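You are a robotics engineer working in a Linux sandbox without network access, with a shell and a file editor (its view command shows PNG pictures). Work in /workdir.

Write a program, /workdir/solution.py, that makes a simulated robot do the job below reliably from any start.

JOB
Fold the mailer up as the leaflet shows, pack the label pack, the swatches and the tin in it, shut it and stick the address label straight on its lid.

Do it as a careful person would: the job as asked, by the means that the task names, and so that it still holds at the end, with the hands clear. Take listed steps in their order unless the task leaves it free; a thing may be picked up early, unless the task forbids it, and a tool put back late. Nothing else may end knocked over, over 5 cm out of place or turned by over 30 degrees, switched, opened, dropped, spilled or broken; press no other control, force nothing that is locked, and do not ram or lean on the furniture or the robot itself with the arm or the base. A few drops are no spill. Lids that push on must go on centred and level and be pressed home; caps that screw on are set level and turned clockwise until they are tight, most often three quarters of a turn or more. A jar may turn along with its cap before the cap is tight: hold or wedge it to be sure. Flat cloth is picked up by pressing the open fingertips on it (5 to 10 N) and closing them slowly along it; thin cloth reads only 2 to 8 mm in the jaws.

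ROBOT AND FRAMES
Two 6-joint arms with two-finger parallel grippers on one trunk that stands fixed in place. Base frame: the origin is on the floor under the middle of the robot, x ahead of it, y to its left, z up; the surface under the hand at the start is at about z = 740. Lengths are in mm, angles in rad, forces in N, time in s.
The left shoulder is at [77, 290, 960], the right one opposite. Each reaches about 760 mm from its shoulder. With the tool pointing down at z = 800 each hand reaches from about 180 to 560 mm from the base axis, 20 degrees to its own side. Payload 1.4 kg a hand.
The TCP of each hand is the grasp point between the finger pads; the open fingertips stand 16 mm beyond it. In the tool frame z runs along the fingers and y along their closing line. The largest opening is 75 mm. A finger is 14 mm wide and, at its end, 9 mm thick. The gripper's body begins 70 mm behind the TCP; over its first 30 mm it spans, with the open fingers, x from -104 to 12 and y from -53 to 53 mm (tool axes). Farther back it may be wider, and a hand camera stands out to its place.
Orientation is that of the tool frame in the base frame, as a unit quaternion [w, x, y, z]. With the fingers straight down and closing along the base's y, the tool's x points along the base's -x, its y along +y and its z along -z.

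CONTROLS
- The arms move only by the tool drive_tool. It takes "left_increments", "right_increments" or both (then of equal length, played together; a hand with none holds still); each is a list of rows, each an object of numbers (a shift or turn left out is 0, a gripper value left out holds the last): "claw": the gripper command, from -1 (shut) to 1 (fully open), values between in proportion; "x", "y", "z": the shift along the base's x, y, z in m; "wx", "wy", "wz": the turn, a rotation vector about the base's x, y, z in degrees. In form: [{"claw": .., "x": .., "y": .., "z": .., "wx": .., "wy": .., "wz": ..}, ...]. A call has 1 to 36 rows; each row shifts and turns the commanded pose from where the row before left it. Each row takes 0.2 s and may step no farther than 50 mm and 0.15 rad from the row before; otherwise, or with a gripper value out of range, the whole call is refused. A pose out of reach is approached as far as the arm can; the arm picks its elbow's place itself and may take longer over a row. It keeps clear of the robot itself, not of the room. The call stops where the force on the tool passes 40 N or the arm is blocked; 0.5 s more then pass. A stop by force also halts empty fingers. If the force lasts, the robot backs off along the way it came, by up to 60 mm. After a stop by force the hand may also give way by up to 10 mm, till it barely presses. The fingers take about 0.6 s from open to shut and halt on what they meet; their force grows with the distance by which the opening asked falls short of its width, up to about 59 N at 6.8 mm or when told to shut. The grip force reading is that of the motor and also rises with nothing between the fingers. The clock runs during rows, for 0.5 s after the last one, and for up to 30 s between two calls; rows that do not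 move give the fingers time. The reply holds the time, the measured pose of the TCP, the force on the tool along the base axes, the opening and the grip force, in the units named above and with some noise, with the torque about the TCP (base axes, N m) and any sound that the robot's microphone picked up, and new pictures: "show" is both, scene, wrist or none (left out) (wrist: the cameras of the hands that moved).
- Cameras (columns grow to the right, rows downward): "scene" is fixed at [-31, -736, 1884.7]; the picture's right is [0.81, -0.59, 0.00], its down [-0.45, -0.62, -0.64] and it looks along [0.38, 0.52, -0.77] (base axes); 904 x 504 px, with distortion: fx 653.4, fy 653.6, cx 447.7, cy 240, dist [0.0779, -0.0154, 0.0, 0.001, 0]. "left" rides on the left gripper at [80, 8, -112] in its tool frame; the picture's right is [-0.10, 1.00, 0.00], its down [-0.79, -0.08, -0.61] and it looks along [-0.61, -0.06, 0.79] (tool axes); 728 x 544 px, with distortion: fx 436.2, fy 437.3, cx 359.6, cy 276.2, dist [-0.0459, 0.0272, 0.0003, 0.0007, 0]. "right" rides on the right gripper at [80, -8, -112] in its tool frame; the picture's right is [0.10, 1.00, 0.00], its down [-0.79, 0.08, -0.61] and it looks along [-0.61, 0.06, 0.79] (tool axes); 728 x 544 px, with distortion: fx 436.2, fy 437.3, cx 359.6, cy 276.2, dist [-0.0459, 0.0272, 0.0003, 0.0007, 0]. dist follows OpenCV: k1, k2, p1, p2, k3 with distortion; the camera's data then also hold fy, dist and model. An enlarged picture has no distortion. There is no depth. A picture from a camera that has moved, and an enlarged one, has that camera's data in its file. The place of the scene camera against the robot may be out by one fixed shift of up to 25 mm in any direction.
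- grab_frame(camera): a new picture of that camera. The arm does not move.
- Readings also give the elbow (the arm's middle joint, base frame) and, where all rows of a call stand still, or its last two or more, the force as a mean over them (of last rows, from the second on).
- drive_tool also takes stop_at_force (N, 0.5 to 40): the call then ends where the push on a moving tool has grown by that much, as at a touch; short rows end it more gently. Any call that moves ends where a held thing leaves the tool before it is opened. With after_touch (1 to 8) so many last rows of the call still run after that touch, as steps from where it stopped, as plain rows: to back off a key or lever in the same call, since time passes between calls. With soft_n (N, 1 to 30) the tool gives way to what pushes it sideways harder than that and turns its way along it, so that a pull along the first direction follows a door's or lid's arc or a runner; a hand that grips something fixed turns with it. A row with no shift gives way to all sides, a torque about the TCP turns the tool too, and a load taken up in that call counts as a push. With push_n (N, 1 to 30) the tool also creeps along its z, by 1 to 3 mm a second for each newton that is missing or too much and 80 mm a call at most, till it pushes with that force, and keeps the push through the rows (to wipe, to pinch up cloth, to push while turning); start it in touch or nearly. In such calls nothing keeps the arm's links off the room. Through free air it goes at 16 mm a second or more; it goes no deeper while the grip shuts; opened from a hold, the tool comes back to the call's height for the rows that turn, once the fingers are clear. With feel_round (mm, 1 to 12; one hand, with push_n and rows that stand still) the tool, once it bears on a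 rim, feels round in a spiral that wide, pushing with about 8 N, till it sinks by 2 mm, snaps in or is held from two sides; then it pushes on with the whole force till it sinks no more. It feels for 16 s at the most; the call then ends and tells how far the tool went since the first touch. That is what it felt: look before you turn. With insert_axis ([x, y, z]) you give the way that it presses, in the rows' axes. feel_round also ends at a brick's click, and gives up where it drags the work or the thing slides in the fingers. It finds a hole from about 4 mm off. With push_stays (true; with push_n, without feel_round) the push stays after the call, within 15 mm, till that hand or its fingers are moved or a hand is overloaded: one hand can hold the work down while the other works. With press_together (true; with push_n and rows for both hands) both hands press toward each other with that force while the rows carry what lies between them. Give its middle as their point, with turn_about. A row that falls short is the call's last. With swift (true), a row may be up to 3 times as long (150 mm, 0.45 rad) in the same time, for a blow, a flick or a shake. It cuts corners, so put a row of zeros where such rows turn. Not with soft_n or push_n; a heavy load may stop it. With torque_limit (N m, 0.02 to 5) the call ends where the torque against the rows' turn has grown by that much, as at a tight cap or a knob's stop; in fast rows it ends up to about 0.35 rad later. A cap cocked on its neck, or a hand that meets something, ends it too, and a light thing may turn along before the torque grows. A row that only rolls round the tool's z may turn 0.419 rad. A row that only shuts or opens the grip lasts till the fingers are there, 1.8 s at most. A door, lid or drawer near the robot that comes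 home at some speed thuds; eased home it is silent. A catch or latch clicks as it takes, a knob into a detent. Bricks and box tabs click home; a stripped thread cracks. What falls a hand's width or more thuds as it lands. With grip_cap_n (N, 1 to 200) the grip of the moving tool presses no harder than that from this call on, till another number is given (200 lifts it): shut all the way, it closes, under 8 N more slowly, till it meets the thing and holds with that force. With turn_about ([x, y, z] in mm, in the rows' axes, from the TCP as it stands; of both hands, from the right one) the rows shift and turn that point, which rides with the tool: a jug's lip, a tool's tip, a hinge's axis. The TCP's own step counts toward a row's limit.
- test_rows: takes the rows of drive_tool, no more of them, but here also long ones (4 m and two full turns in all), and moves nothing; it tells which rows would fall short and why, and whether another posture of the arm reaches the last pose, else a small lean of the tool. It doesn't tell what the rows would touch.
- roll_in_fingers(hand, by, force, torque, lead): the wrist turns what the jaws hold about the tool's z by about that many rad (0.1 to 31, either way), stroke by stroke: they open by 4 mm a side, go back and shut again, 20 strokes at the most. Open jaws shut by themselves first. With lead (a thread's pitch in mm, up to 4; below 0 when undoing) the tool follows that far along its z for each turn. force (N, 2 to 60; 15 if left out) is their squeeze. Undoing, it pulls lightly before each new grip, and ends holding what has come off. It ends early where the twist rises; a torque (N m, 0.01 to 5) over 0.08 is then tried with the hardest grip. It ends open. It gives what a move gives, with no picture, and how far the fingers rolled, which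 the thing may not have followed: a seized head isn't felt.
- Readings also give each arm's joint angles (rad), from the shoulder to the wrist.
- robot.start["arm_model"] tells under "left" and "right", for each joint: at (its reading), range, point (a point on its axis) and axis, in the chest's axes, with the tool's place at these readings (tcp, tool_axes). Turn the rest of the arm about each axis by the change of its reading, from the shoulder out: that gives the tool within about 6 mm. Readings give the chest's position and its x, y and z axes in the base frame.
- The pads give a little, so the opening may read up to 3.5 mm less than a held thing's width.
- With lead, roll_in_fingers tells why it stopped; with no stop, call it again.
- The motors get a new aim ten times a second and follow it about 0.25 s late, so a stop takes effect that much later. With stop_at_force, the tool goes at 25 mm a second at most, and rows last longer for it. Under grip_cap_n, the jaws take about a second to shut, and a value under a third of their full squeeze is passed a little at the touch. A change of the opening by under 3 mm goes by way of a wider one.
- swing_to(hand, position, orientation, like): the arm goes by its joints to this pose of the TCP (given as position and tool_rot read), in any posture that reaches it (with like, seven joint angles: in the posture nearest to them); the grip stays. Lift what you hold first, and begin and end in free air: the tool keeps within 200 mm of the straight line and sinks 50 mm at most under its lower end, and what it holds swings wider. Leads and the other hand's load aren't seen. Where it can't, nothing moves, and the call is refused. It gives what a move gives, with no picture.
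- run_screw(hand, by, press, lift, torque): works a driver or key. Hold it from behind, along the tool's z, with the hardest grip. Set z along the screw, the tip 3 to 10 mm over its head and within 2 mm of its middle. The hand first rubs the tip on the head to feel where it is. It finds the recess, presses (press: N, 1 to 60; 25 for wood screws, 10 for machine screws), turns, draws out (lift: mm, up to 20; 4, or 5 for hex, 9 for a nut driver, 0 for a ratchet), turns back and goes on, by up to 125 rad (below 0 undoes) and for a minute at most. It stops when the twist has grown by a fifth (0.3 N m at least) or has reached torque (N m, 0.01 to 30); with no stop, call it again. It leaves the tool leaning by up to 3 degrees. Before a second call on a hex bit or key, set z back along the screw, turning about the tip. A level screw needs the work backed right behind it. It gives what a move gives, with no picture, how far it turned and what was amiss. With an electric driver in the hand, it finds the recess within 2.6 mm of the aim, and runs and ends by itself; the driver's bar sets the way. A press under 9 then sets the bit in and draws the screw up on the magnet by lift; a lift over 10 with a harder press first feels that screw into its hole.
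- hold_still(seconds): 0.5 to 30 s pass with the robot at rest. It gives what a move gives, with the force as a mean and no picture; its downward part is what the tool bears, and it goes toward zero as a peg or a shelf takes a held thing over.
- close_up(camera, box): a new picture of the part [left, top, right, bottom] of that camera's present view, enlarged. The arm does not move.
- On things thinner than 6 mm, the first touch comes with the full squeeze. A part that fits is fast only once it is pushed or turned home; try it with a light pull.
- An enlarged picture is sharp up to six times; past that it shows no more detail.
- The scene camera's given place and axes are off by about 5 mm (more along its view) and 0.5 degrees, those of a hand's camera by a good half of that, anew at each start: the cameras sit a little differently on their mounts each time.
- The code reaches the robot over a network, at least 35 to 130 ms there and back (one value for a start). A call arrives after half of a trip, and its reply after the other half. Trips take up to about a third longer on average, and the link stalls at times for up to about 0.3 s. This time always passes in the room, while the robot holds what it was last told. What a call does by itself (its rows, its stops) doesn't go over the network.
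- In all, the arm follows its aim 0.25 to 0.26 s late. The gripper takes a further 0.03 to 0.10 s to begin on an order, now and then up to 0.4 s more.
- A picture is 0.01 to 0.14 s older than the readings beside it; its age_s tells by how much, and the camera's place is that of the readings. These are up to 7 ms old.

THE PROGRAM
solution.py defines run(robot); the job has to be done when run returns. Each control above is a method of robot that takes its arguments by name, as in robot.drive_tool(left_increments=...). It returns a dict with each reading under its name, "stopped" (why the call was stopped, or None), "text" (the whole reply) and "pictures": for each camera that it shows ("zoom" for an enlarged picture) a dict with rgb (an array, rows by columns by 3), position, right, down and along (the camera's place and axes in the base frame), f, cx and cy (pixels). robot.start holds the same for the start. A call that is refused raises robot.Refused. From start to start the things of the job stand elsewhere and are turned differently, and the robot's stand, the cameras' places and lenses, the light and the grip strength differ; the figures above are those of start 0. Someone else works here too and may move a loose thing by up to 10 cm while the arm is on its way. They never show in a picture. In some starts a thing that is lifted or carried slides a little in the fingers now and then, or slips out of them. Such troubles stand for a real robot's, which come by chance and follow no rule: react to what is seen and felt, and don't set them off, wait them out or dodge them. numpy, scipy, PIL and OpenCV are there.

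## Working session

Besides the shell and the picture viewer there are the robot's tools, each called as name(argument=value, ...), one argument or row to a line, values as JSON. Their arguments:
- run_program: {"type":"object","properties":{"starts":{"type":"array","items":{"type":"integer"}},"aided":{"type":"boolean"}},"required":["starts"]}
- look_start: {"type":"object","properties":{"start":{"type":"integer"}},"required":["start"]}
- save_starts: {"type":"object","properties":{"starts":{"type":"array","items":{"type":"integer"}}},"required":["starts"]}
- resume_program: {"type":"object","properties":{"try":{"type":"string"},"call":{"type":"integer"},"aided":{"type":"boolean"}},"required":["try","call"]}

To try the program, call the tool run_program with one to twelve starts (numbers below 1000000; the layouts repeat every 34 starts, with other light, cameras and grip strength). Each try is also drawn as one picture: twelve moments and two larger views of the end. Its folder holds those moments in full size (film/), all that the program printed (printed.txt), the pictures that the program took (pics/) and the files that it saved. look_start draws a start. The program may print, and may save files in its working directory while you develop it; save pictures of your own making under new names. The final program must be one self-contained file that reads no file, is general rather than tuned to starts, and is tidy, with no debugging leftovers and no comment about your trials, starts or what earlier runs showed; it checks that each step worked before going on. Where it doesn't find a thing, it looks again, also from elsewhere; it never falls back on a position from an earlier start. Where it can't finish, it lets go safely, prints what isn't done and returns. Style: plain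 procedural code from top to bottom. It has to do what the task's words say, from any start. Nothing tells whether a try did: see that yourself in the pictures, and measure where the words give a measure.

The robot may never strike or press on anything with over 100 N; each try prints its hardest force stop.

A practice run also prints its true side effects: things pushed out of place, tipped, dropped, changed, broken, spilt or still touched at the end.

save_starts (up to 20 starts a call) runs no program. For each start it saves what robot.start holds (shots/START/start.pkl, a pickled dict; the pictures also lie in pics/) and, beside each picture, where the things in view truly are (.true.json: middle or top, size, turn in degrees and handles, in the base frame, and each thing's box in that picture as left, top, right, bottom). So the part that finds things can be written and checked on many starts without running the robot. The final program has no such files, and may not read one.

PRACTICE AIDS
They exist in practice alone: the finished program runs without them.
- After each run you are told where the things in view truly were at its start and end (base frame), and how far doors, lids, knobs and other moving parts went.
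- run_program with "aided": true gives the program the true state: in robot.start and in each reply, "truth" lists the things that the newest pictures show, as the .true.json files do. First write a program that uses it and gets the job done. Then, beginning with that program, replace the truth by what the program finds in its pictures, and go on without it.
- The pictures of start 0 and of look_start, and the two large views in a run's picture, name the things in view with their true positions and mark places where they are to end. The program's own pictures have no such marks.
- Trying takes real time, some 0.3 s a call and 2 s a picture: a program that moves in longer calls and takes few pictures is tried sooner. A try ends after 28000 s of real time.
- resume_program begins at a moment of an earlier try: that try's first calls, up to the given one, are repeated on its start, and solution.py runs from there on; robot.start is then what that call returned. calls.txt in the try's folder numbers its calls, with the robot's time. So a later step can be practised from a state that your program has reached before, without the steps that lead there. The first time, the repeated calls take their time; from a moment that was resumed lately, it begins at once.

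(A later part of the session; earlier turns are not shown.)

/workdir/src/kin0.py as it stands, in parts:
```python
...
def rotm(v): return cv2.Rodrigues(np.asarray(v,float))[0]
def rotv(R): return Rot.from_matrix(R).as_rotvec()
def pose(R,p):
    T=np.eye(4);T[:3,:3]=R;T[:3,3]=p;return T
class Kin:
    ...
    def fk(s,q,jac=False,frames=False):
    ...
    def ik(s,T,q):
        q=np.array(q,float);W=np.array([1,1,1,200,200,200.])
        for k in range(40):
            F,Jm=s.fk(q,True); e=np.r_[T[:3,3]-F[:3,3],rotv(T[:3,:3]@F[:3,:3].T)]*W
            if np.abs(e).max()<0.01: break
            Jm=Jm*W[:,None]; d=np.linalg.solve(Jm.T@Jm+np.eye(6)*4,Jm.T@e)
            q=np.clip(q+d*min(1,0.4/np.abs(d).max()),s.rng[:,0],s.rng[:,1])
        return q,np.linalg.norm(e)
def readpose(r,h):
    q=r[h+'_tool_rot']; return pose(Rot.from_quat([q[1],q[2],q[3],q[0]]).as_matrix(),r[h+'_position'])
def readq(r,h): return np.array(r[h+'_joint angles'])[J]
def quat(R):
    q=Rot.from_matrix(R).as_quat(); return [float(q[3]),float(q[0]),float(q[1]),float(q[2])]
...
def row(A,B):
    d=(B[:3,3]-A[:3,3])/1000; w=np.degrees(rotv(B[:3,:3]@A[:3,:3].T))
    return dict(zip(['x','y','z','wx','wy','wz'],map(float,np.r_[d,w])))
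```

View /workdir/v/a.png

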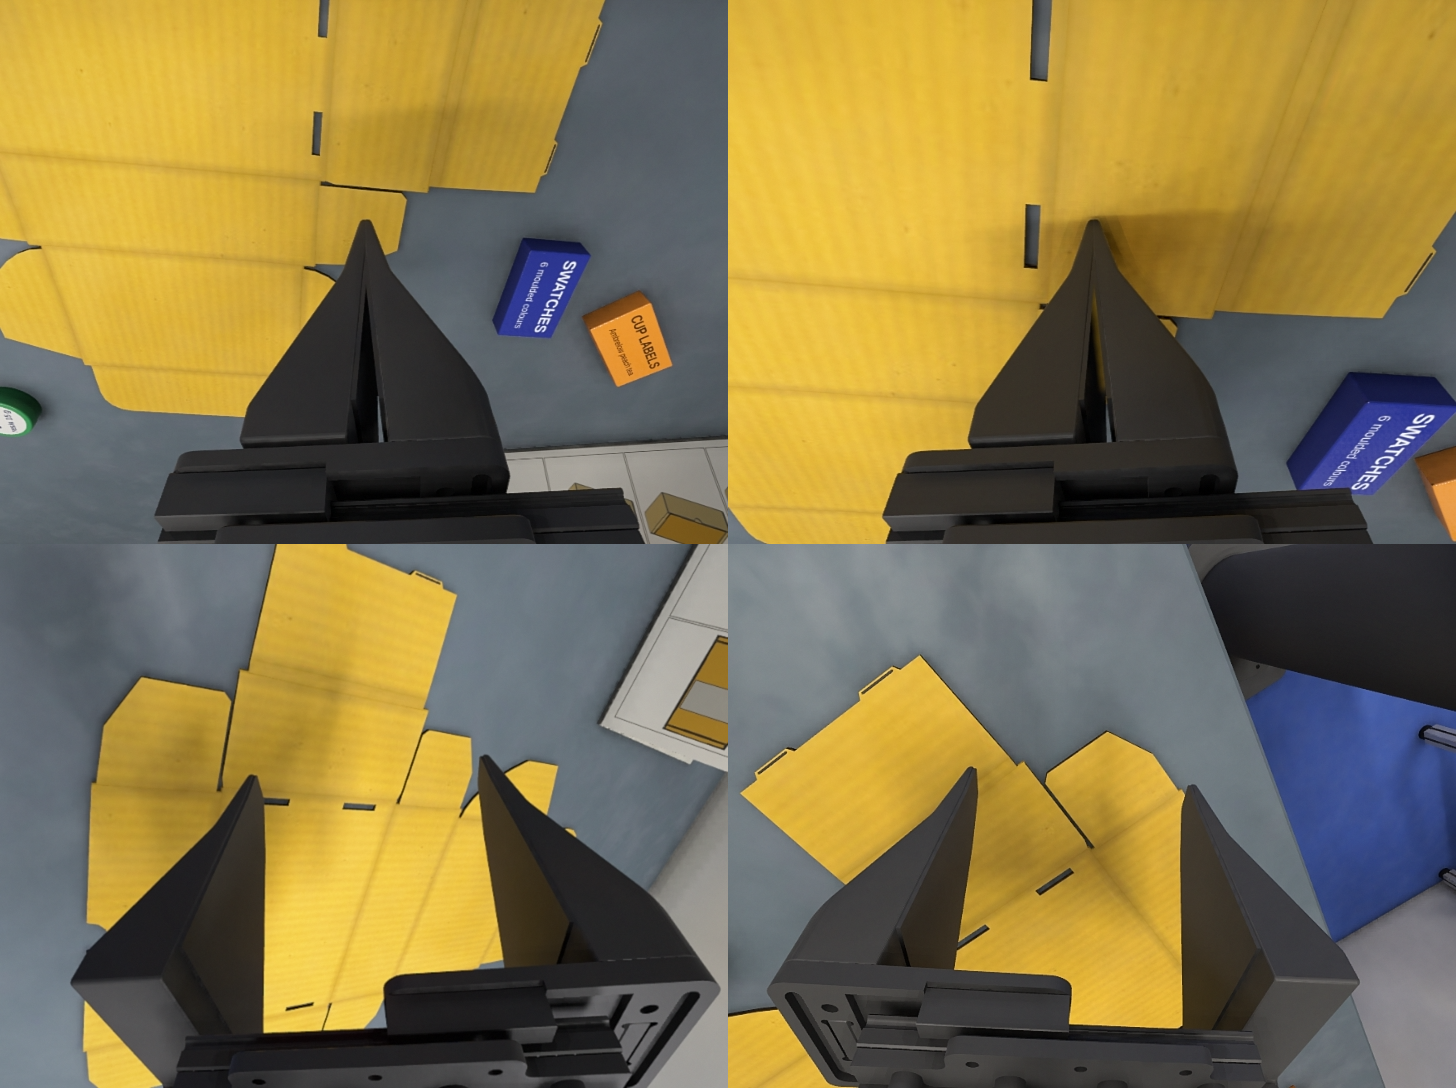

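```bash
cd /workdir; cat > src/vis0.py <<'E'
HALF=[(0,-110.8),(5,-112.2),(9,-116.2),(11,-121.6),(95,-121.6),(95,-119.8),(124.6,-117.5),(149.3,-103.7),(149.3,-66),(145.4,-62.2),(95.5,-62.2),(95.5,-59),(98.3,-59),(103,-60.2),(161.3,-60.2),(161.3,-56),(168,-55.8),(228.2,-53),(228.2,-42),(231,-40),(231,-22),(228.2,-20),(228.2,20),(231,22),(231,40),(228.2,42),(228.2,53),(168,55.8),(161.3,56),(161.3,60.2),(103,60.2),(98.3,59),(95.5,59),(95.5,62.2),(145.4,62.2),(149.3,66),(149.3,103.7),(124.6,117.5),(95,119.8),(95,121.8),(87.3,121.8),(87.3,124.6),(95,125.6),(104,129.6),(114,136.7),(122,146.2),(132,159.3),(140.4,172.6),(140.4,210.6),(87.3,229.4),(87.3,236.2),(82.2,236.2),(82.2,271.3),(80.5,278.3),(75.5,286.3),(68,290.8),(60,292.6)]
OUT=np.array(HALF+[(-u,v) for u,v in HALF[:0:-1]],float)
SLOTS=[np.array([(su*91.3+a,sv*30.9+b) for a,b in[(-2.3,-12.3),(-2.3,12.3),(2.3,12.3),(2.3,-12.3)]]) for su in(-1,1) for sv in(-1,1)]
def edge_points(polys,step=4):
    P=[];D=[]
    for poly in polys:
        for a,b in zip(poly,np.roll(poly,-1,0)):
            L=np.linalg.norm(b-a)
            if L<7: continue
            for t in np.linspace(2.5/L,1-2.5/L,max(1,int(L/step))):
                P.append(a+(b-a)*t);D.append((b-a)/L)
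    return np.array(P),np.array(D)
def campose(p):
    return pose(Rot.from_matrix(np.array([p['right'],p['down'],p['along']]).T).as_matrix(),p['position'])
def project(p,C,P):
    d=(P-C[:3,3])@C[:3,:3]; z=np.maximum(d[...,2],1e-3); x=np.clip(d[...,0]/z,-3,3);y=np.clip(d[...,1]/z,-3,3)
    if 'dist' in p:
        k1,k2,p1,p2,k3=p['dist'];r=np.minimum(x*x+y*y,1.5);g=1+k1*r+k2*r*r+k3*r**3
        x,y=x*g+2*p1*x*y+p2*(r+2*x*x),y*g+p1*(r+2*y*y)+2*p2*x*y
    return np.stack([p['f']*x+p['cx'],p.get('fy',p['f'])*y+p['cy']],-1)
def yellowness(rgb):
    f=rgb.astype(np.float32); return (np.minimum(f[...,0],f[...,1]*1.15)-f[...,2])
def sample(im,uv):
    uv=uv.astype(np.float32); sh=uv.shape[:-1]; uv=uv.reshape(sh[0],-1,2)
    return cv2.remap(im,uv[...,0],uv[...,1],cv2.INTER_LINEAR,borderMode=cv2.BORDER_CONSTANT,borderValue=np.nan).reshape(sh)
def fit_cam(p,C,B,mask=None,sched=(40,30,20,12,8,5,3,3)):
    P,D=edge_points([OUT]+SLOTS)
    P=np.c_[P,np.zeros(len(P))]@B[:3,:3].T+B[:3,3]; D=np.c_[D,np.zeros(len(D))]@B[:3,:3].T
    Y=cv2.GaussianBlur(yellowness(p['rgb']),(0,0),0.7)
    if mask is not None: Y[mask]=np.nan
    for w in sched:
        uv=project(p,C,P);t=project(p,C,P+D*0.5)-uv;t/=np.linalg.norm(t,axis=1)[:,None]+1e-9
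        n=np.c_[-t[:,1],t[:,0]]
        s=np.arange(-w-1,w+1.01,0.5)
        v=sample(Y,uv[:,None]+n[:,None]*s[None,:,None])
        g=np.nan_to_num(v[:,:-4]-v[:,4:]);s=s[2:-2]
        i=np.argmax(np.minimum(g,45)*(1-0.5*np.abs(s)/w)+g*0.05,1);ar=np.arange(len(g))
        near=(np.abs(s[None]-s[i][:,None])<=2.1)*np.maximum(g,0)**2
        off=(near*s).sum(1)/(near.sum(1)+1e-9)
        ok=(g[ar,i]>25)&np.isfinite(v[:,len(s)//2+2])
        tgt=uv+n*off[:,None]
        for it in range(3):
            u0=project(p,C,P[ok]);e=((tgt[ok]-u0)*n[ok]).sum(1)
            def mv(x): return C@pose(rotm(x[3:]),x[:3])
            Jm=np.stack([((project(p,mv(np.eye(6)[k]*h),P[ok])-u0)*n[ok]).sum(1)/h for k,h in enumerate([.1]*3+[1e-4]*3)],1)
            W=1/(1+(e/(w/5))**2)
            H=Jm.T@(Jm*W[:,None]);x=np.linalg.solve(H+np.diag([1e-2]*3+[1e3]*3)*w,Jm.T@(W*e));C=mv(x)
    return C,ok.sum(),np.median(np.abs(e)),np.sqrt(np.diag(np.linalg.inv(H))),project(p,C,P)
E
cat > tools/a2.py <<'E'
import sys,glob
exec(open('src/kin0.py').read());exec(open('src/vis0.py').read())
np.set_printoptions(suppress=True,linewidth=200)
st,log=pickle.load(open('runs/006_start27/log.pkl','rb'))
L=[(h,r) for h,q,r,t in log if t=='pose']
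masks={}
for h in('left','right'):
    m=np.max([r['pictures'][h]['rgb'].max(2) for hh,r in L if hh==h],0)<125
    n,lab=cv2.connectedComponents(m.astype(np.uint8));masks[h]=cv2.dilate((lab==lab[540,360]).astype(np.uint8),np.ones((9,9)))>0
B=pose(rotm([0,0,np.radians(-87.6)]),[466.7,-5,743])
ims=[];res=[]
for h,r in L:
    p=r['pictures'][h];C0=campose(p)
    C,n,e,sd,uv=fit_cam(p,C0,B,masks[h])
    T=readpose(r,h);X=np.linalg.inv(T)@C0;Tt=C@np.linalg.inv(X)
    print(h[0],n,round(e,2),'cam',np.round(C[:3,3]-C0[:3,3],1),'tcp',np.round(Tt[:3,3]-T[:3,3],1),'rot',np.round(np.degrees(rotv(Tt[:3,:3]@T[:3,:3].T)),1),'tool',np.round(np.degrees(rotv(T[:3,:3].T@Tt[:3,:3])),1))
    res.append((h,readq(r,h),T,Tt,n,e,X))
    im=p['rgb'].copy()
    for u in uv: cv2.circle(im,tuple(np.round(u).astype(int)),1,(255,0,0),-1)
    ims.append(cv2.resize(im,None,fx=.36,fy=.36,interpolation=cv2.INTER_AREA))
cv2.imwrite('v/a.png',np.vstack([np.hstack(ims[i:i+7]) for i in range(0,28,7)])[:,:,::-1])
pickle.dump((st['arm_model'],res,log),open('v/res.pkl','wb'))
print(np.round(res[0][-1],3),np.round(res[-1][-1],3))
E
python3 tools/a2.py
```

```text
l 268 0.17 cam [-1.7  0.5 -2.7] tcp [-2.3 -0.9 -2.6] rot [-0.1 -0.  -0.9] tool [-0.  -0.5  0.8]
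l 249 0.19 cam [-1.4 -0.6 -3. ] tcp [ 2.  -3.9 -1.7] rot [-0.6 -1.3 -1.7] tool [ 0.8 -1.3  1.6]
l 271 0.13 cam [-1.   0.7 -3. ] tcp [-1.  -1.  -2.1] rot [-0.2 -0.5 -1. ] tool [-0.1 -0.7  1. ]
l 333 0.13 cam [-1.4 -1.9 -2.3] tcp [-0.6 -5.5 -0.9] rot [-0.3 -0.8 -1.9] tool [ 0.4 -0.9  1.8]
l 233 0.08 cam [-0.4  0.6 -2. ] tcp [ 0.1 -0.4 -0.7] rot [-0.4 -1.3 -0.9] tool [-0.7 -0.8  1.2]
l 233 0.14 cam [-1.3 -0.3 -1.4] tcp [-0.6 -2.9 -1.3] rot [ 0.1 -0.  -1.3] tool [ 0.4 -0.4  1.2]
l 287 0.1 cam [-0.7  1.2 -1.9] tcp [-1.   0.4 -1.3] rot [ 0.5 -0.9 -0.9] tool [-0.5 -0.4  1.2]
l 193 0.1 cam [-0.5 -0.8 -3.2] tcp [ 0.6 -3.1 -1.2] rot [-0.5 -1.5 -1.6] tool [-0.4 -1.2  1.8]
l 119 0.12 cam [ 0.1 -1.6 -2.2] tcp [ 2.9 -5.3 -2.2] rot [-1.2 -0.9 -1.5] tool [ 0.9 -0.9  1.7]
l 360 0.13 cam [-1.1 -0.1 -2.1] tcp [-0.2 -1.1 -0.9] rot [-0.5 -1.4 -0.7] tool [-0.8 -0.9  1.2]
l 305 0.17 cam [-0.9 -0.9 -1.9] tcp [-1.7 -3.1 -0.7] rot [-0.4 -0.6 -1.5] tool [-0.1 -0.9  1.4]
l 193 0.1 cam [-1.   0.2 -0.7] tcp [ 0.5 -2.4  0.2] rot [ 0.3 -0.4 -1.5] tool [ 0.5 -0.4  1.4]
l 194 0.1 cam [-2.  -2.7 -1.1] tcp [-0.4 -5.4 -0.3] rot [-0.  -0.4 -1.4] tool [ 0.8 -0.5  1.1]
l 386 0.12 cam [-2.2 -2.1 -2.4] tcp [-1.9 -3.7 -0.9] rot [ 0.2 -1.1 -1.2] tool [-0.3 -0.8  1.4]
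r 306 0.14 cam [-2.4 -4.9  2.3] tcp [-4.7 -0.8  3. ] rot [-0.3 -0.8  4. ] tool [ 0.6  0.3 -4. ]
r 330 0.1 cam [-1.4 -9.1 -0.7] tcp [-6.  -5.8 -3. ] rot [-1.8  0.   3.5] tool [ 0.2  1.3 -3.7]
r 127 0.16 cam [ 7.7 -4.2  4. ] tcp [ 2.2 -0.8  5.3] rot [1.3 0.4 4.1] tool [-0.2  0.  -4.3]
r 152 0.12 cam [ 5.9 -7.4  5.9] tcp [ 1.4 -3.8  5.6] rot [0.4 0.8 4.3] tool [ 0.2  0.3 -4.3]
r 272 0.08 cam [ 5.6 -3.1  6.3] tcp [-1.9 -3.3  3.3] rot [-1.6  1.6  4. ] tool [-0.6  0.9 -4.5]
r 286 0.11 cam [ 1.  -8.   1.9] tcp [-4.7 -5.  -1. ] rot [-2.2  0.1  4.4] tool [ 0.2  1.2 -4.7]
r 253 0.18 cam [ 2.  -3.5  5.7] tcp [-2.1  1.4  4.4] rot [0.1 1.2 4.4] tool [-0.   0.1 -4.6]
r 267 0.14 cam [-7.8 -3.6  0.2] tcp [-8.8  1.4 -0.4] rot [-1.9  0.1  4.4] tool [ 0.9  0.5 -4.7]
r 239 0.14 cam [ 4.3 -5.5  6.6] tcp [ 0.2 -2.4  5. ] rot [-0.4  1.2  3.6] tool [ 0.   0.1 -3.8]
r 350 0.1 cam [ 0.5 -7.1  0.5] tcp [-5.2 -4.7 -2.6] rot [-2.2 -0.4  3.8] tool [-0.   1.3 -4.1]
r 366 0.12 cam [ 2.1 -9.3  3. ] tcp [-2.4 -5.9  0.8] rot [-2.   0.2  4.2] tool [ 0.4  0.6 -4.6]
r 146 0.08 cam [ 7.7 -4.6  4.7] tcp [ 2.9 -3.   5.7] rot [0.8 0.1 3.9] tool [ 0.4  0.6 -4. ]
r 337 0.12 cam [-0.3 -5.6  2.6] tcp [-4.6 -1.1  3. ] rot [-0.  -0.4  4.4] tool [ 0.2  0.8 -4.3]
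r 219 0.15 cam [ 4.4 -6.   6.9] tcp [-2.3 -3.8  4.9] rot [-0.7  1.3  3.8] tool [-0.7  0.8 -3.9]
[[  -0.097   -0.786   -0.61    79.867]
 [   0.995   -0.077   -0.06     7.363]
 [  -0.      -0.613    0.79  -110.735]
 [   0.       0.       0.       1.   ]] [[   0.099   -0.787   -0.609   81.037]
 [   0.995    0.079    0.06    -8.957]
 [   0.001   -0.612    0.791 -110.745]
 [   0.       0.       0.       1.   ]]
```

```bash
cd /workdir; cat > tools/a3.py <<'E'
exec(open('src/kin0.py').read())
from scipy.optimize import least_squares
np.set_printoptions(suppress=True,linewidth=200)
am,res,log=pickle.load(open('v/res.pkl','rb'))
qcs=[q for h,q,r,t in log if t=='pose']
for h in('left','right'):
    k=Kin(am[h]);D=[]
    for (hh,q,T,Tt,n,e,X),qc in zip(res,qcs):
        if hh!=h: continue
        q,_=k.ik(T,q);F,A,P=k.fk(q,frames=True)
        com=[(P[1]+P[2])/2,(P[2]+P[3])/2,P[4],(P[5]*2+F[:3,3])/3];ms=[1.3,1.0,.8,.8];first=[1,2,3,5]
        tau=np.array([sum(A[i]@np.cross((c-P[i])/1000,[0,0,-9.8*m]) for c,m,f in zip(com,ms,first) if f>=i) for i in range(6)])
        D.append((q,T,Tt,tau,np.sign(qc-q)))
    for mode in['off','off+base','off+base+flex','off+base+dir','all']:
        def f(x,show=False):
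            o=[]
            for q,T,Tt,tau,sg in D:
                dq=x[:6]/1000
                if mode in('off+base+flex','all'): dq=dq+x[12:18]*tau/1000
                if mode in('off+base+dir','all'): dq=dq+x[18:24]*sg/1000
                F=k.fk(q+dq)@pose(rotm(x[6:9]/1000),x[9:12])
                if mode!='off': F=pose(np.eye(3),k.pt[0])@pose(rotm(x[24:27]/1000),x[27:30])@pose(np.eye(3),-k.pt[0])@F
                o.append(np.r_[F[:3,3]-Tt[:3,3],rotv(F[:3,:3]@Tt[:3,:3].T)*300])
            if show: return np.array(o)
            return np.r_[np.ravel(o),x[:6]/60,x[6:9]/10,x[9:12]/4,x[12:24]/20,x[24:27]/10,x[27:]/4]
        s=least_squares(f,np.zeros(30));x=np.round(s.x,1)
        print(h,mode,'rms',np.round(f(s.x,True).std(0),2));print('   off',x[:6],'cam',x[6:12],'flex',x[12:18],'dir',x[18:24],'base',x[24:])
E
python3 tools/a3.py
```

```text
left off rms [0.86 1.33 0.63 1.4  1.49 1.68]
   off [ -0.7  -2.3  17.7 -29.5   1.  -23.5] cam [ 0.2 -1.6  1.7  0.9 -3.9 -2.9] flex [0. 0. 0. 0. 0. 0.] dir [0. 0. 0. 0. 0. 0.] base [0. 0. 0. 0. 0. 0.]
left off+base rms [0.78 1.11 0.61 1.05 1.42 1.77]
   off [ -4.6  10.   22.2 -32.9  -3.6 -26.6] cam [ 2.2 -1.   1.7  0.8 -3.6 -2.7] flex [-0. -0.  0. -0. -0. -0.] dir [ 0.  0.  0. -0. -0.  0.] base [ -1.9 -15.4   0.1  -0.   -2.    0.3]
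left off+base+flex rms [0.64 1.07 0.59 0.56 0.89 1.7 ]
   off [ -3.7  14.7  19.3 -31.4   0.  -25.5] cam [ 1.5 -2.2  1.7  1.3 -3.4 -0. ] flex [ 0.   0.2 -0.2 11.3 25.8 -9.6] dir [ 0.  0. -0. -0. -0. -0.] base [ -8.7 -20.3   0.1   0.4  -2.5   1.9]
left off+base+dir rms [0.5  0.48 0.42 0.48 0.77 0.35]
   off [ -5.1   3.3  11.1 -20.   -7.1 -27.1] cam [ 1.6 -3.1  1.6 -0.7 -3.2 -1.7] flex [ 0.  0. -0. -0. -0.  0.] dir [-3.6 -1.4 -1.7 -2.5 -4.7 -3.9] base [  4.  -12.1   0.1  -1.8  -1.4  -1.6]
left all rms [0.31 0.36 0.31 0.34 0.64 0.32]
   off [ -4.6  -0.5  -3.6 -23.6  -6.7 -26.5] cam [ 1.  -3.4  1.6 -0.3 -3.2 -0.5] flex [ 0.   0.6  2.9  5.7  3.3 -2.5] dir [-3.4 -1.8 -0.8 -1.4 -4.6 -4.1] base [  2.7 -12.9   0.1  -1.5  -1.4   0.2]
right off rms [1.92 1.85 1.37 1.99 1.77 1.53]
   off [  5.4  20.8 -18.5  16.2   6.1 -66.9] cam [-1.3 -6.8 -2.1  4.1  1.  -6.4] flex [0. 0. 0. 0. 0. 0.] dir [0. 0. 0. 0. 0. 0.] base [0. 0. 0. 0. 0. 0.]
right off+base rms [0.91 0.9  0.75 1.92 1.81 1.53]
   off [  3.5 -14.3  34.7  -3.6   3.7 -68.5] cam [-1.7 -7.8 -2.2  5.9  0.9 -8.6] flex [-0. -0.  0.  0.  0. -0.] dir [ 0.  0. -0.  0. -0. -0.] base [-4.   0.6  0.1  8.1  6.  -2.8]
right off+base+flex rms [0.56 0.91 0.63 1.02 0.89 1.37]
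   off [  3.2 -10.4  -6.3  -2.5  10.2 -68.6] cam [-8.5 -4.5 -2.4  5.7  1.7 -2.9] flex [-0.   0.7  6.1 11.1 29.8 12.2] dir [ 0.  0.  0.  0. -0. -0.] base [ 1.7 -8.4  0.1  6.6  5.6  1.3]
right off+base+dir rms [0.41 0.57 0.35 0.84 0.68 0.5 ]
   off [  2.9   3.7  -2.7  22.5  -1.5 -68.8] cam [-0.  -5.5 -2.   6.7  0.3 -5.6] flex [ 0.  0. -0. -0. -0.  0.] dir [-3.7 -2.7 -1.6 -6.5 -4.3 -4.1] base [-2.9 -9.   0.1  5.4  4.2 -4.8]
right all rms [0.29 0.46 0.35 0.56 0.45 0.37]
   off [  2.5  -2.2 -24.3  14.1   4.6 -69.2] cam [-4.5 -4.1 -2.2  6.2  1.  -3.8] flex [-0.   0.6  5.4  3.6  9.7  3. ] dir [-3.4 -2.1 -1.7 -4.4 -3.8 -3.8] base [  0.3 -10.2   0.1   5.    4.4  -1.9]
```

```bash
cd /workdir
cat > src/e2.py <<'E'
def run(robot):
    exec_=None
    p=robot.start['pictures']['scene'];C=campose(p);out=[]
    P=np.array([400,300,900.]);d=P-C[:3,3];d/=np.linalg.norm(d)
    z=np.array([0,0,-1.]);z=z-d*(d@z);z/=np.linalg.norm(z)
    for ang,claw in((0,1),(90,1),(90,-1),(180,-1)):
        R=np.array([np.cross(-d,z),-d,z]).T@rotm([0,0,np.radians(ang-0 if ang<180 else -90)])
        try: r=robot.swing_to(hand='left',position=list(P),orientation=quat(R))
        except robot.Refused as e: print(e);continue
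        r=robot.drive_tool(left_increments=[{'claw':claw}]*3)
        T=readpose(r,'left')
        for c,w in(([-30,0,-110],105),([-10,0,-25],45)):
            uv=project(p,C,T[:3,:3]@c+T[:3,3])
            z_=robot.close_up(camera='scene',box=[int(uv[0]-w*1.78),int(uv[1]-w*1.7),int(uv[0]+w*1.78),int(uv[1]+w*1.7)] if w>100 else [int(uv[0]-w*1.5),int(uv[1]-w*1.5),int(uv[0]+w*1.5),int(uv[1]+w*1.5)])
            out.append((ang,claw,T,z_['pictures']['zoom']))
    pickle.dump(out,open('cu.pkl','wb'))
E
cat src/kin0.py src/vis0.py src/e2.py > solution.py
```

```text
(no output)
```

run_program(
  starts=[14],
)

```text
start 14: the program ran to its end; ended at 0 s after 4 calls; force stops 0; side effects: none; picture: runs/007_start14/film.png
truly, at the start (base frame, mm): mailer middle [562.0, -14.0, 741.0], turned 98.0 degrees; label pack middle [472.0, 346.0, 748.0], turned -95.0 degrees; mailer inside top [558.0, -15.0, 743.0], turned 98.0 degrees; swatches middle [386.0, 224.0, 748.0], turned -103.0 degrees; tin middle [358.0, -366.0, 748.0], turned 155.0 degrees; address label middle [536.0, -476.0, 815.0], turned -71.0 degrees; mailer right lid wing middle [368.0, 68.0, 741.0], turned to 0.0 degrees (shut 90.0, open 0.0); mailer left lid wing middle [400.0, -150.0, 741.0], turned to 0.0 degrees (shut 90.0, open 0.0); mailer right back ear middle [456.0, 92.0, 741.0], turned to 0.0 degrees (shut 90.0, open 0.0); mailer left back ear middle [492.0, -147.0, 741.0], turned to 0.0 degrees (shut 90.0, open 0.0); mailer tuck flap middle [300.0, -53.0, 741.0], turned to -0.0 degrees (shut 90.0, open 0.0); mailer lid middle [385.0, -41.0, 741.0], turned to -0.0 degrees (shut 90.0, open 0.0); mailer back wall middle [472.0, -28.0, 741.0], turned to -0.0 degrees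 (shut 90.0, open 0.0); mailer right wall top middle [538.0, 149.0, 741.0], turned to 0.0 degrees (shut 90.0, open 0.0); mailer right outer wall middle [543.0, 114.0, 741.0], turned to -0.0 degrees (shut 90.0, open 0.0); mailer right inner wall middle [533.0, 183.0, 741.0], turned to 0.0 degrees (shut 90.0, open 0.0)
truly, at the end (base frame, mm): mailer middle [562.0, -14.0, 741.0], turned 98.0 degrees; label pack middle [472.0, 346.0, 748.0], turned -95.0 degrees; mailer inside top [558.0, -15.0, 743.0], turned 98.0 degrees; swatches middle [386.0, 224.0, 748.0], turned -103.0 degrees; tin middle [358.0, -366.0, 748.0], turned 155.0 degrees; address label middle [536.0, -476.0, 815.0], turned -71.0 degrees; mailer right lid wing middle [368.0, 68.0, 741.0], turned to 0.0 degrees (shut 90.0, open 0.0); mailer left lid wing middle [400.0, -150.0, 741.0], turned to 0.0 degrees (shut 90.0, open 0.0); mailer right back ear middle [456.0, 92.0, 741.0], turned to 0.0 degrees (shut 90.0, open 0.0); mailer left back ear middle [492.0, -147.0, 741.0], turned to 0.0 degrees (shut 90.0, open 0.0); mailer tuck flap middle [300.0, -53.0, 741.0], turned to -0.0 degrees (shut 90.0, open 0.0); mailer lid middle [385.0, -41.0, 741.0], turned to -0.0 degrees (shut 90.0, open 0.0); mailer back wall middle [472.0, -28.0, 741.0], turned to -0.0 degrees (shut 90.0, open 0.0); mailer right wall top middle [538.0, 149.0, 741.0], turned to 0.0 degrees (shut 90.0, open 0.0); mailer right outer wall middle [543.0, 114.0, 741.0], turned to -0.0 degrees (shut 90.0, open 0.0); mailer right inner wall middle [533.0, 183.0, 741.0], turned to 0.0 degrees (shut 90.0, open 0.0)
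truly, parts that move: mailer right lid wing turns from 90 (shut) to 0 (open) degrees: 0 at the start, 0 to 0 on the way, 0 at the end; mailer left lid wing turns from 90 (shut) to 0 (open) degrees: 0 at the start, 0 to 0 on the way, 0 at the end; mailer right back ear turns from 90 (shut) to 0 (open) degrees: 0 at the start, 0 to 0 on the way, 0 at the end; mailer left back ear turns from 90 (shut) to 0 (open) degrees: 0 at the start, 0 to 0 on the way, 0 at the end; mailer tuck flap turns from 90 (shut) to 0 (open) degrees: -0 at the start, -0 to -0 on the way, -0 at the end; mailer lid turns from 90 (shut) to 0 (open) degrees: -0 at the start, -0 to -0 on the way, -0 at the end; mailer back wall turns from 90 (shut) to 0 (open) degrees: -0 at the start, -0 to -0 on the way, -0 at the end; mailer right wall top turns from 90 (shut) to 0 (open) degrees: 0 at the start, 0 to 0 on the way, 0 at the end
it found no way there; nothing moved
it found no way there; nothing moved
it found no way there; nothing moved
it found no way there; nothing moved
```

```bash
cd /workdir; cat > tools/a4.py <<'E'
exec(open('src/kin0.py').read());exec(open('src/vis0.py').read())
import glob
o=pickle.load(open(sorted(glob.glob('runs/*/cu.pkl'))[-1],'rb'))
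def rect(T,p,ax,rng,zr,S):
    A,Z=np.meshgrid(np.arange(*rng,1/S),np.arange(*zr,1/S));P=np.zeros(A.shape+(3,));P[...,ax]=A;P[...,2]=Z
    m=project(p,campose(p),P@T[:3,:3].T+T[:3,3]).astype(np.float32)
    im=cv2.remap(p['rgb'],m[...,0],m[...,1],cv2.INTER_CUBIC);im=(255*(im/255.)**.55).astype(np.uint8)
    st=20
    for a in range(-200,200,st):
        x=int((a-rng[0])*S);im[::3,x:x+1]=(255,0,0) if 0<=x<im.shape[1] else 0
        if 0<=x: cv2.putText(im,str(a),(x,12),0,.35,(0,0,255))
    for a in range(-300,60,st):
        y=int((a-zr[0])*S)
        if 0<=y<im.shape[0]: im[y,::3]=(255,0,0);cv2.putText(im,str(a),(0,y),0,.35,(0,0,255))
    return im
print([(a,c) for a,c,T,p in o])
A=np.hstack([rect(o[0][2],o[0][3],0,(-150,130),(-280,40),2),rect(o[2][2],o[2][3],1,(-110,110),(-280,40),2),rect(o[4][2],o[4][3],1,(-110,110),(-280,40),2)])
B=np.hstack([rect(o[1][2],o[1][3],0,(-85,35),(-80,30),4),rect(o[3][2],o[3][3],1,(-70,70),(-80,30),4),rect(o[5][2],o[5][3],1,(-50,50),(-80,30),4)])
cv2.imwrite('v/a.png',np.vstack([A,B])[:,:,::-1])
E
python3 tools/a4.py
```

```text
[]Traceback (most recent call last):
  File "/workdir/tools/a4.py", line 17, in <module>
    A=np.hstack([rect(o[0][2],o[0][3],0,(-150,130),(-280,40),2),rect(o[2][2],o[2][3],1,(-110,110),(-280,40),2),rect(o[4][2],o[4][3],1,(-110,110),(-280,40),2)])
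                      ~^^^
IndexError: list index out of range
```

View /workdir/v/a.png

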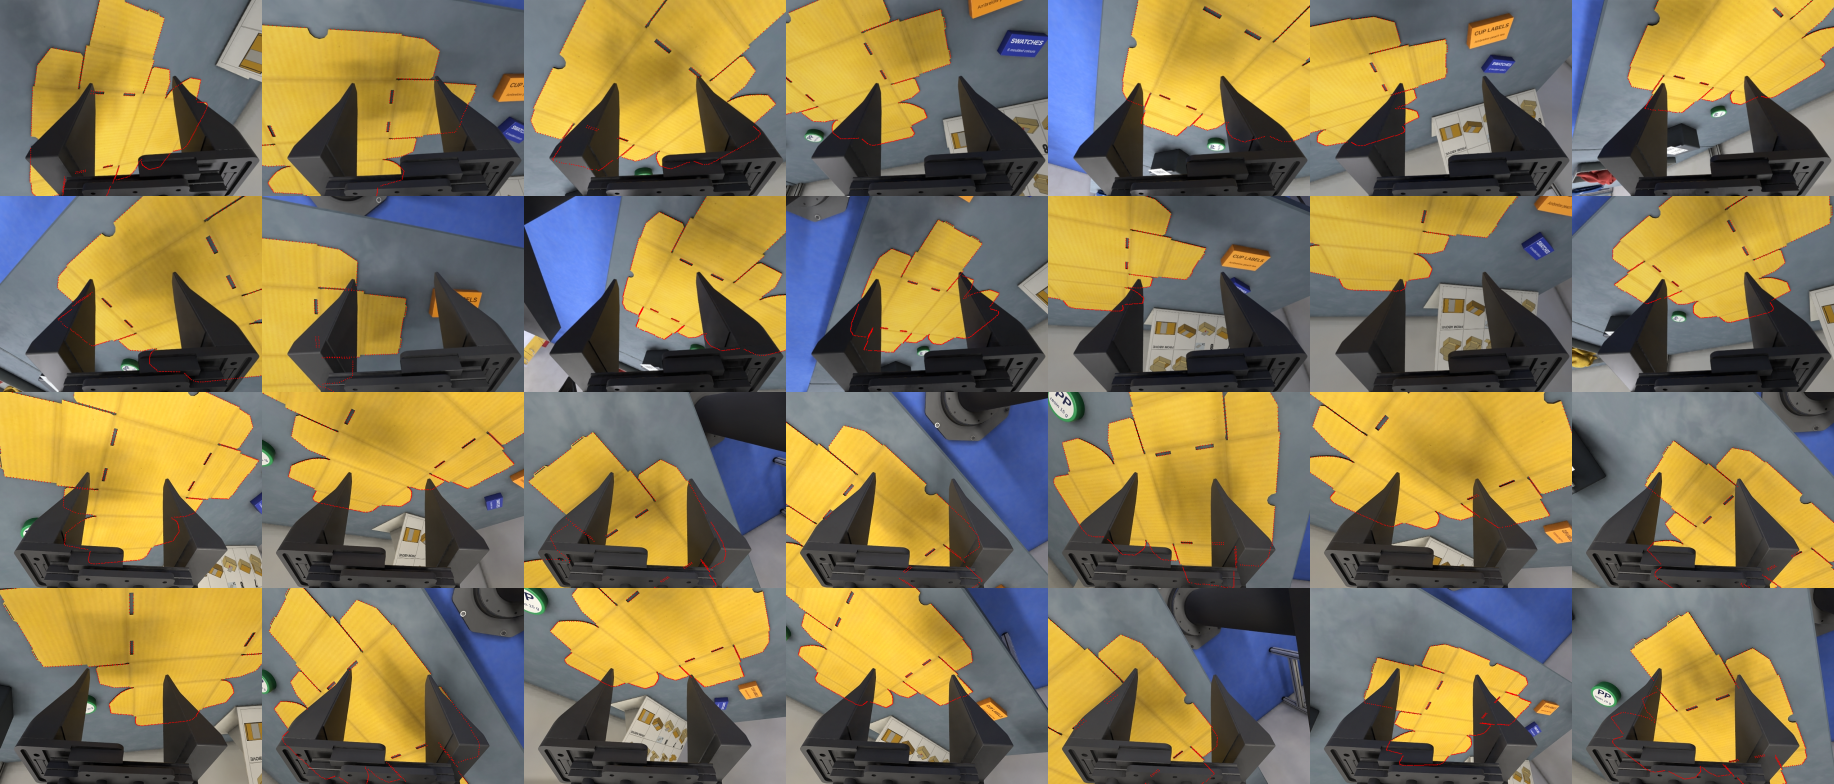

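```bash
cd /workdir; cat > /tmp/t.py <<'E'
exec(open('src/kin0.py').read());exec(open('src/vis0.py').read())
for s in (12,28):
  st=pickle.load(open(f'shots/{s}/start.pkl','rb'));p=st['pictures']['scene'];C=campose(p);k=Kin(st['arm_model']['left'])
  for P in ([400,250,850.],[420,150,860.]):
    P=np.array(P);d=P-C[:3,3];d/=np.linalg.norm(d)
    z=np.array([0,0,-1.]);z=z-d*(d@z);z/=np.linalg.norm(z)
    print(s,P,project(p,C,P),project(p,C,P-z*250),z)
    for ang in(0,90,-90,180):
        R=np.array([np.cross(-d,z),-d,z]).T@rotm([0,0,np.radians(ang)])
        print(ang,k.ik(pose(R,P),k.at))
E
python3 /tmp/t.py
```

```text
12 [400. 250. 850.] [522.08569179 315.41079256] [530.13011076  52.58247719] [-0.06725914  0.35011044 -0.93429058]
0 (array([0.24822052, 0.66468164, 1.5085675 , 1.12880638, 1.8996245 ,
       0.46480819]), np.float64(0.0011631874723821978))
90 (array([ 0.39268972,  0.63575944,  1.62784374,  1.08489341,  1.87323497,
       -0.95657631]), np.float64(0.008235855801818528))
-90 (array([0.19483437, 0.43502267, 1.80560002, 1.04315235, 1.90768022,
       1.97975351]), np.float64(0.0001589521599972796))
180 (array([ 0.37357302,  0.39721597,  1.93732223,  1.00807089,  1.87712248,
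       -2.05949   ]), np.float64(99.83533503654041))
12 [420. 150. 860.] [522.5498163  271.98706197] [529.81924647  38.00542099] [-0.05663964  0.29310697 -0.95440047]
0 (array([0.43235504, 0.85388099, 1.1242579 , 1.34402801, 1.81571757,
       0.64563068]), np.float64(0.00018144404999261116))
90 (array([ 0.5665506 ,  0.84307747,  1.19861951,  1.31159006,  1.78955302,
       -0.78992567]), np.float64(0.00012286936753199944))
-90 (array([0.40987472, 0.58661531, 1.52627336, 1.20366588, 1.8196991 ,
       2.05949   ]), np.float64(27.4646119868359))
180 (array([ 0.56966201,  0.58127621,  1.59314216,  1.17951721,  1.78892674,
       -2.05949   ]), np.float64(61.05261882870372))
28 [400. 250. 850.] [473.41582968 296.55644733] [476.65189919  73.08672162] [-0.19782777  0.3676165  -0.90869262]
0 (array([0.21588163, 0.76514425, 1.36197359, 1.30522646, 1.89298858,
       0.75725368]), np.float64(2.5451469979930133e-05))
90 (array([ 0.35743336,  0.79204146,  1.39560464,  1.2865094 ,  1.84949702,
       -0.67249812]), np.float64(5.0972268215722784e-05))
-90 (array([0.20821615, 0.51557436, 1.69726602, 1.21703046, 1.89515511,
       2.05949   ]), np.float64(53.40919808700165))
180 (array([ 0.37778458,  0.55208387,  1.72752497,  1.19997948,  1.84279427,
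       -2.05949   ]), np.float64(33.55044924709339))
28 [420. 150. 860.] [498.36552024 256.06325421] [504.16662425  51.63424438] [-0.16019346  0.32636736 -0.93156986]
0 (array([0.40934542, 0.95041403, 0.97036051, 1.50961882, 1.80861423,
       0.9004814 ]), np.float64(0.0007131996742294218))
90 (array([ 0.53722475,  1.01117098,  0.92275581,  1.52363818,  1.77047211,
       -0.54526625]), np.float64(9.742752413503354e-05))
-90 (array([0.41913861, 0.65423943, 1.42289953, 1.35550026, 1.80578736,
       2.05949   ]), np.float64(86.3032038917006))
180 (array([ 0.57258   ,  0.72412997,  1.37922228,  1.36081144,  1.75936051,
       -2.05949   ]), np.float64(4.579559670352238))
```

```bash
cd /workdir; cat > src/e2.py <<'E'
def run(robot):
    p=robot.start['pictures']['scene'];C=campose(p);out=[]
    k=Kin(robot.start['arm_model']['left']);T=readpose(robot.start,'left')
    r=robot.swing_to(hand='left',position=list(T[:3,3]),orientation=quat(T[:3,:3]));qc,_=k.ik(T,k.at)
    P=np.array([400,250,850.]);d=P-C[:3,3];d/=np.linalg.norm(d)
    z=np.array([0,0,-1.]);z=z-d*(d@z);z/=np.linalg.norm(z)
    for ang,claw in((0,1),(90,1),(90,-1)):
        R=np.array([np.cross(-d,z),-d,z]).T@rotm([0,0,np.radians(ang)])
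        q,_=k.ik(pose(R,P),qc);Ts=[k.fk(qc+(q-qc)*i/20) for i in range(21)];qc=q
        r=robot.drive_tool(left_increments=[dict(row(Ts[i],Ts[i+1]),claw=claw) for i in range(20)])
        T=readpose(r,'left')
        for c,w in(([-30,0,-125],170),([-10,0,-25],65)):
            uv=project(p,C,T[:3,:3]@c+T[:3,3])
            z_=robot.close_up(camera='scene',box=[int(uv[0]-w),max(0,int(uv[1]-w)),int(uv[0]+w),int(uv[1]+w)])
            out.append((ang,claw,T,z_['pictures']['zoom']))
    pickle.dump(out,open('cu.pkl','wb'))
E
cat src/kin0.py src/vis0.py src/e2.py > solution.py
```

```text
(no output)
```

run_program(
  starts=[12],
)

```text
start 12: the program ran to its end; ended at 16 s after 10 calls; force stops 0; side effects: none; picture: runs/008_start12/film.png
truly, at the start (base frame, mm): mailer middle [469.0, -168.0, 741.0], turned 42.0 degrees; label pack middle [487.0, 153.0, 748.0], turned 107.0 degrees; mailer inside top [466.0, -165.0, 743.0], turned 42.0 degrees; swatches middle [380.0, 249.0, 748.0], turned -143.0 degrees; tin middle [466.0, -524.0, 748.0], turned -5.0 degrees; address label middle [640.0, -390.0, 815.0], turned -70.0 degrees; mailer tuck flap middle [291.0, 27.0, 741.0], turned to -0.0 degrees (shut 90.0, open 0.0); mailer lid middle [348.0, -36.0, 741.0], turned to -0.0 degrees (shut 90.0, open 0.0); mailer left lid wing middle [266.0, -109.0, 741.0], turned to 0.0 degrees (shut 90.0, open 0.0); mailer right lid wing middle [429.0, 39.0, 741.0], turned to 0.0 degrees (shut 90.0, open 0.0); mailer back wall middle [408.0, -101.0, 741.0], turned to -0.0 degrees (shut 90.0, open 0.0); mailer left back ear middle [319.0, -184.0, 741.0], turned to 0.0 degrees (shut 90.0, open 0.0); mailer right back ear middle [499.0, -21.0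, 741.0], turned to 0.0 degrees (shut 90.0, open 0.0); mailer left inner wall middle [322.0, -302.0, 741.0], turned to 0.0 degrees (shut 90.0, open 0.0); mailer left outer wall middle [373.0, -256.0, 741.0], turned to -0.0 degrees (shut 90.0, open 0.0); mailer right outer wall middle [565.0, -81.0, 741.0], turned to -0.0 degrees (shut 90.0, open 0.0)
truly, at the end (base frame, mm): mailer middle [469.0, -168.0, 741.0], turned 42.0 degrees; label pack middle [487.0, 153.0, 748.0], turned 107.0 degrees; mailer inside top [466.0, -165.0, 743.0], turned 42.0 degrees; swatches middle [380.0, 249.0, 748.0], turned -143.0 degrees; tin middle [466.0, -524.0, 748.0], turned -5.0 degrees; address label middle [640.0, -390.0, 815.0], turned -70.0 degrees; mailer right lid wing middle [429.0, 39.0, 741.0], turned to 0.0 degrees (shut 90.0, open 0.0); mailer tuck flap middle [291.0, 27.0, 741.0], turned to -0.0 degrees (shut 90.0, open 0.0); mailer right back ear middle [499.0, -21.0, 741.0], turned to 0.0 degrees (shut 90.0, open 0.0); mailer lid middle [348.0, -36.0, 741.0], turned to -0.0 degrees (shut 90.0, open 0.0); leaflet middle [759.0, 249.0, 873.0], turned -90.0 degrees; mailer left inner wall middle [322.0, -302.0, 741.0], turned to 0.0 degrees (shut 90.0, open 0.0); mailer back wall middle [408.0, -101.0, 741.0], turned to -0.0 degrees (shut 90.0, open 0.0); mailer right inner wall middle [616.0, -34.0, 741.0], turned to 0.0 degrees (shut 90.0, open 0.0); mailer right wall top middle [591.0, -57.0, 741.0], turned to 0.0 degrees (shut 90.0, open 0.0); mailer left wall top middle [347.0, -279.0, 741.0], turned to -0.0 degrees (shut 90.0, open 0.0)
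truly, parts that move: mailer tuck flap turns from 90 (shut) to 0 (open) degrees: -0 at the start, -0 to -0 on the way, -0 at the end; mailer lid turns from 90 (shut) to 0 (open) degrees: -0 at the start, -0 to -0 on the way, -0 at the end; mailer left lid wing turns from 90 (shut) to 0 (open) degrees: 0 at the start, 0 to 0 on the way, 0 at the end; mailer right lid wing turns from 90 (shut) to 0 (open) degrees: 0 at the start, 0 to 0 on the way, 0 at the end; mailer back wall turns from 90 (shut) to 0 (open) degrees: -0 at the start, -0 to -0 on the way, -0 at the end; mailer left back ear turns from 90 (shut) to 0 (open) degrees: 0 at the start, 0 to 0 on the way, 0 at the end; mailer right back ear turns from 90 (shut) to 0 (open) degrees: 0 at the start, 0 to 0 on the way, 0 at the end; mailer left inner wall turns from 90 (shut) to 0 (open) degrees: 0 at the start, 0 to 0 on the way, 0 at the end
```

```bash
cd /workdir; python3 tools/a4.py
```

```text
[(0, 1), (0, 1), (90, 1), (90, 1), (90, -1), (90, -1)]
```

View /workdir/v/a.png

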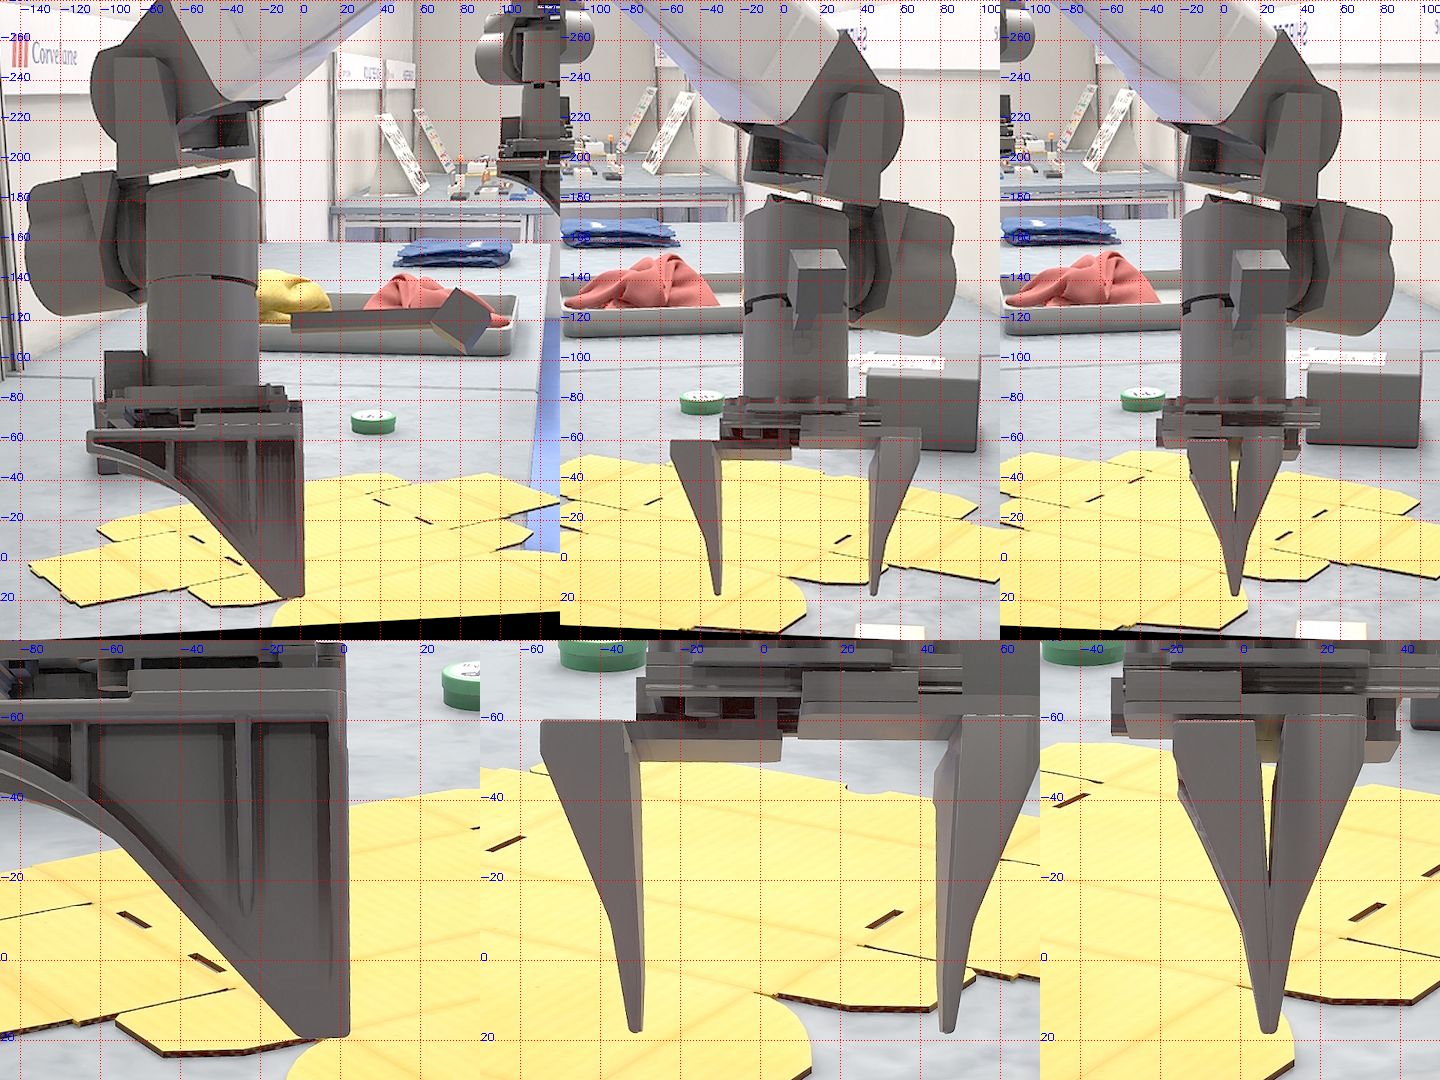

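```bash
cd /workdir
cat > tools/a5.py <<'E'
exec(open('src/kin0.py').read())
np.set_printoptions(suppress=True,linewidth=200,precision=2)
st,log=pickle.load(open('runs/006_start27/log.pkl','rb'))
K={h:Kin(st['arm_model'][h]) for h in('left','right')}
X=[];Y=[]
for h,qc,r,tag in log:
    if tag=='swing': continue
    q=readq(r,h);T,Jm=K[h].fk(q,True);Jm[:3]/=1000
    X.append(qc-q);Y.append(Jm.T@np.r_[r[h+'_wrist_force'],r[h+'_moment']])
X=np.array(X);Y=np.array(Y)
for j in range(6):
    A=np.c_[X[:,j],np.ones(len(X))];c=np.linalg.lstsq(A,Y[:,j],rcond=None)[0];print(j,c,np.std(A@c-Y[:,j]),np.std(Y[:,j]))
E
python3 tools/a5.py
```

```text
0 [-4.93  0.01] 0.2128491764625143 0.2139693456047555
1 [10.76 -0.09] 0.37300450497367216 0.432863307414933
2 [-55.75   0.07] 0.435416564899775 0.8546522872457722
3 [17.31  0.01] 0.5502676179038538 0.6124801681594598
4 [-2.26 -0.01] 0.08364184284764453 0.09149569352230966
5 [-0.93  0.  ] 0.05799445629198757 0.06036633682186167
```

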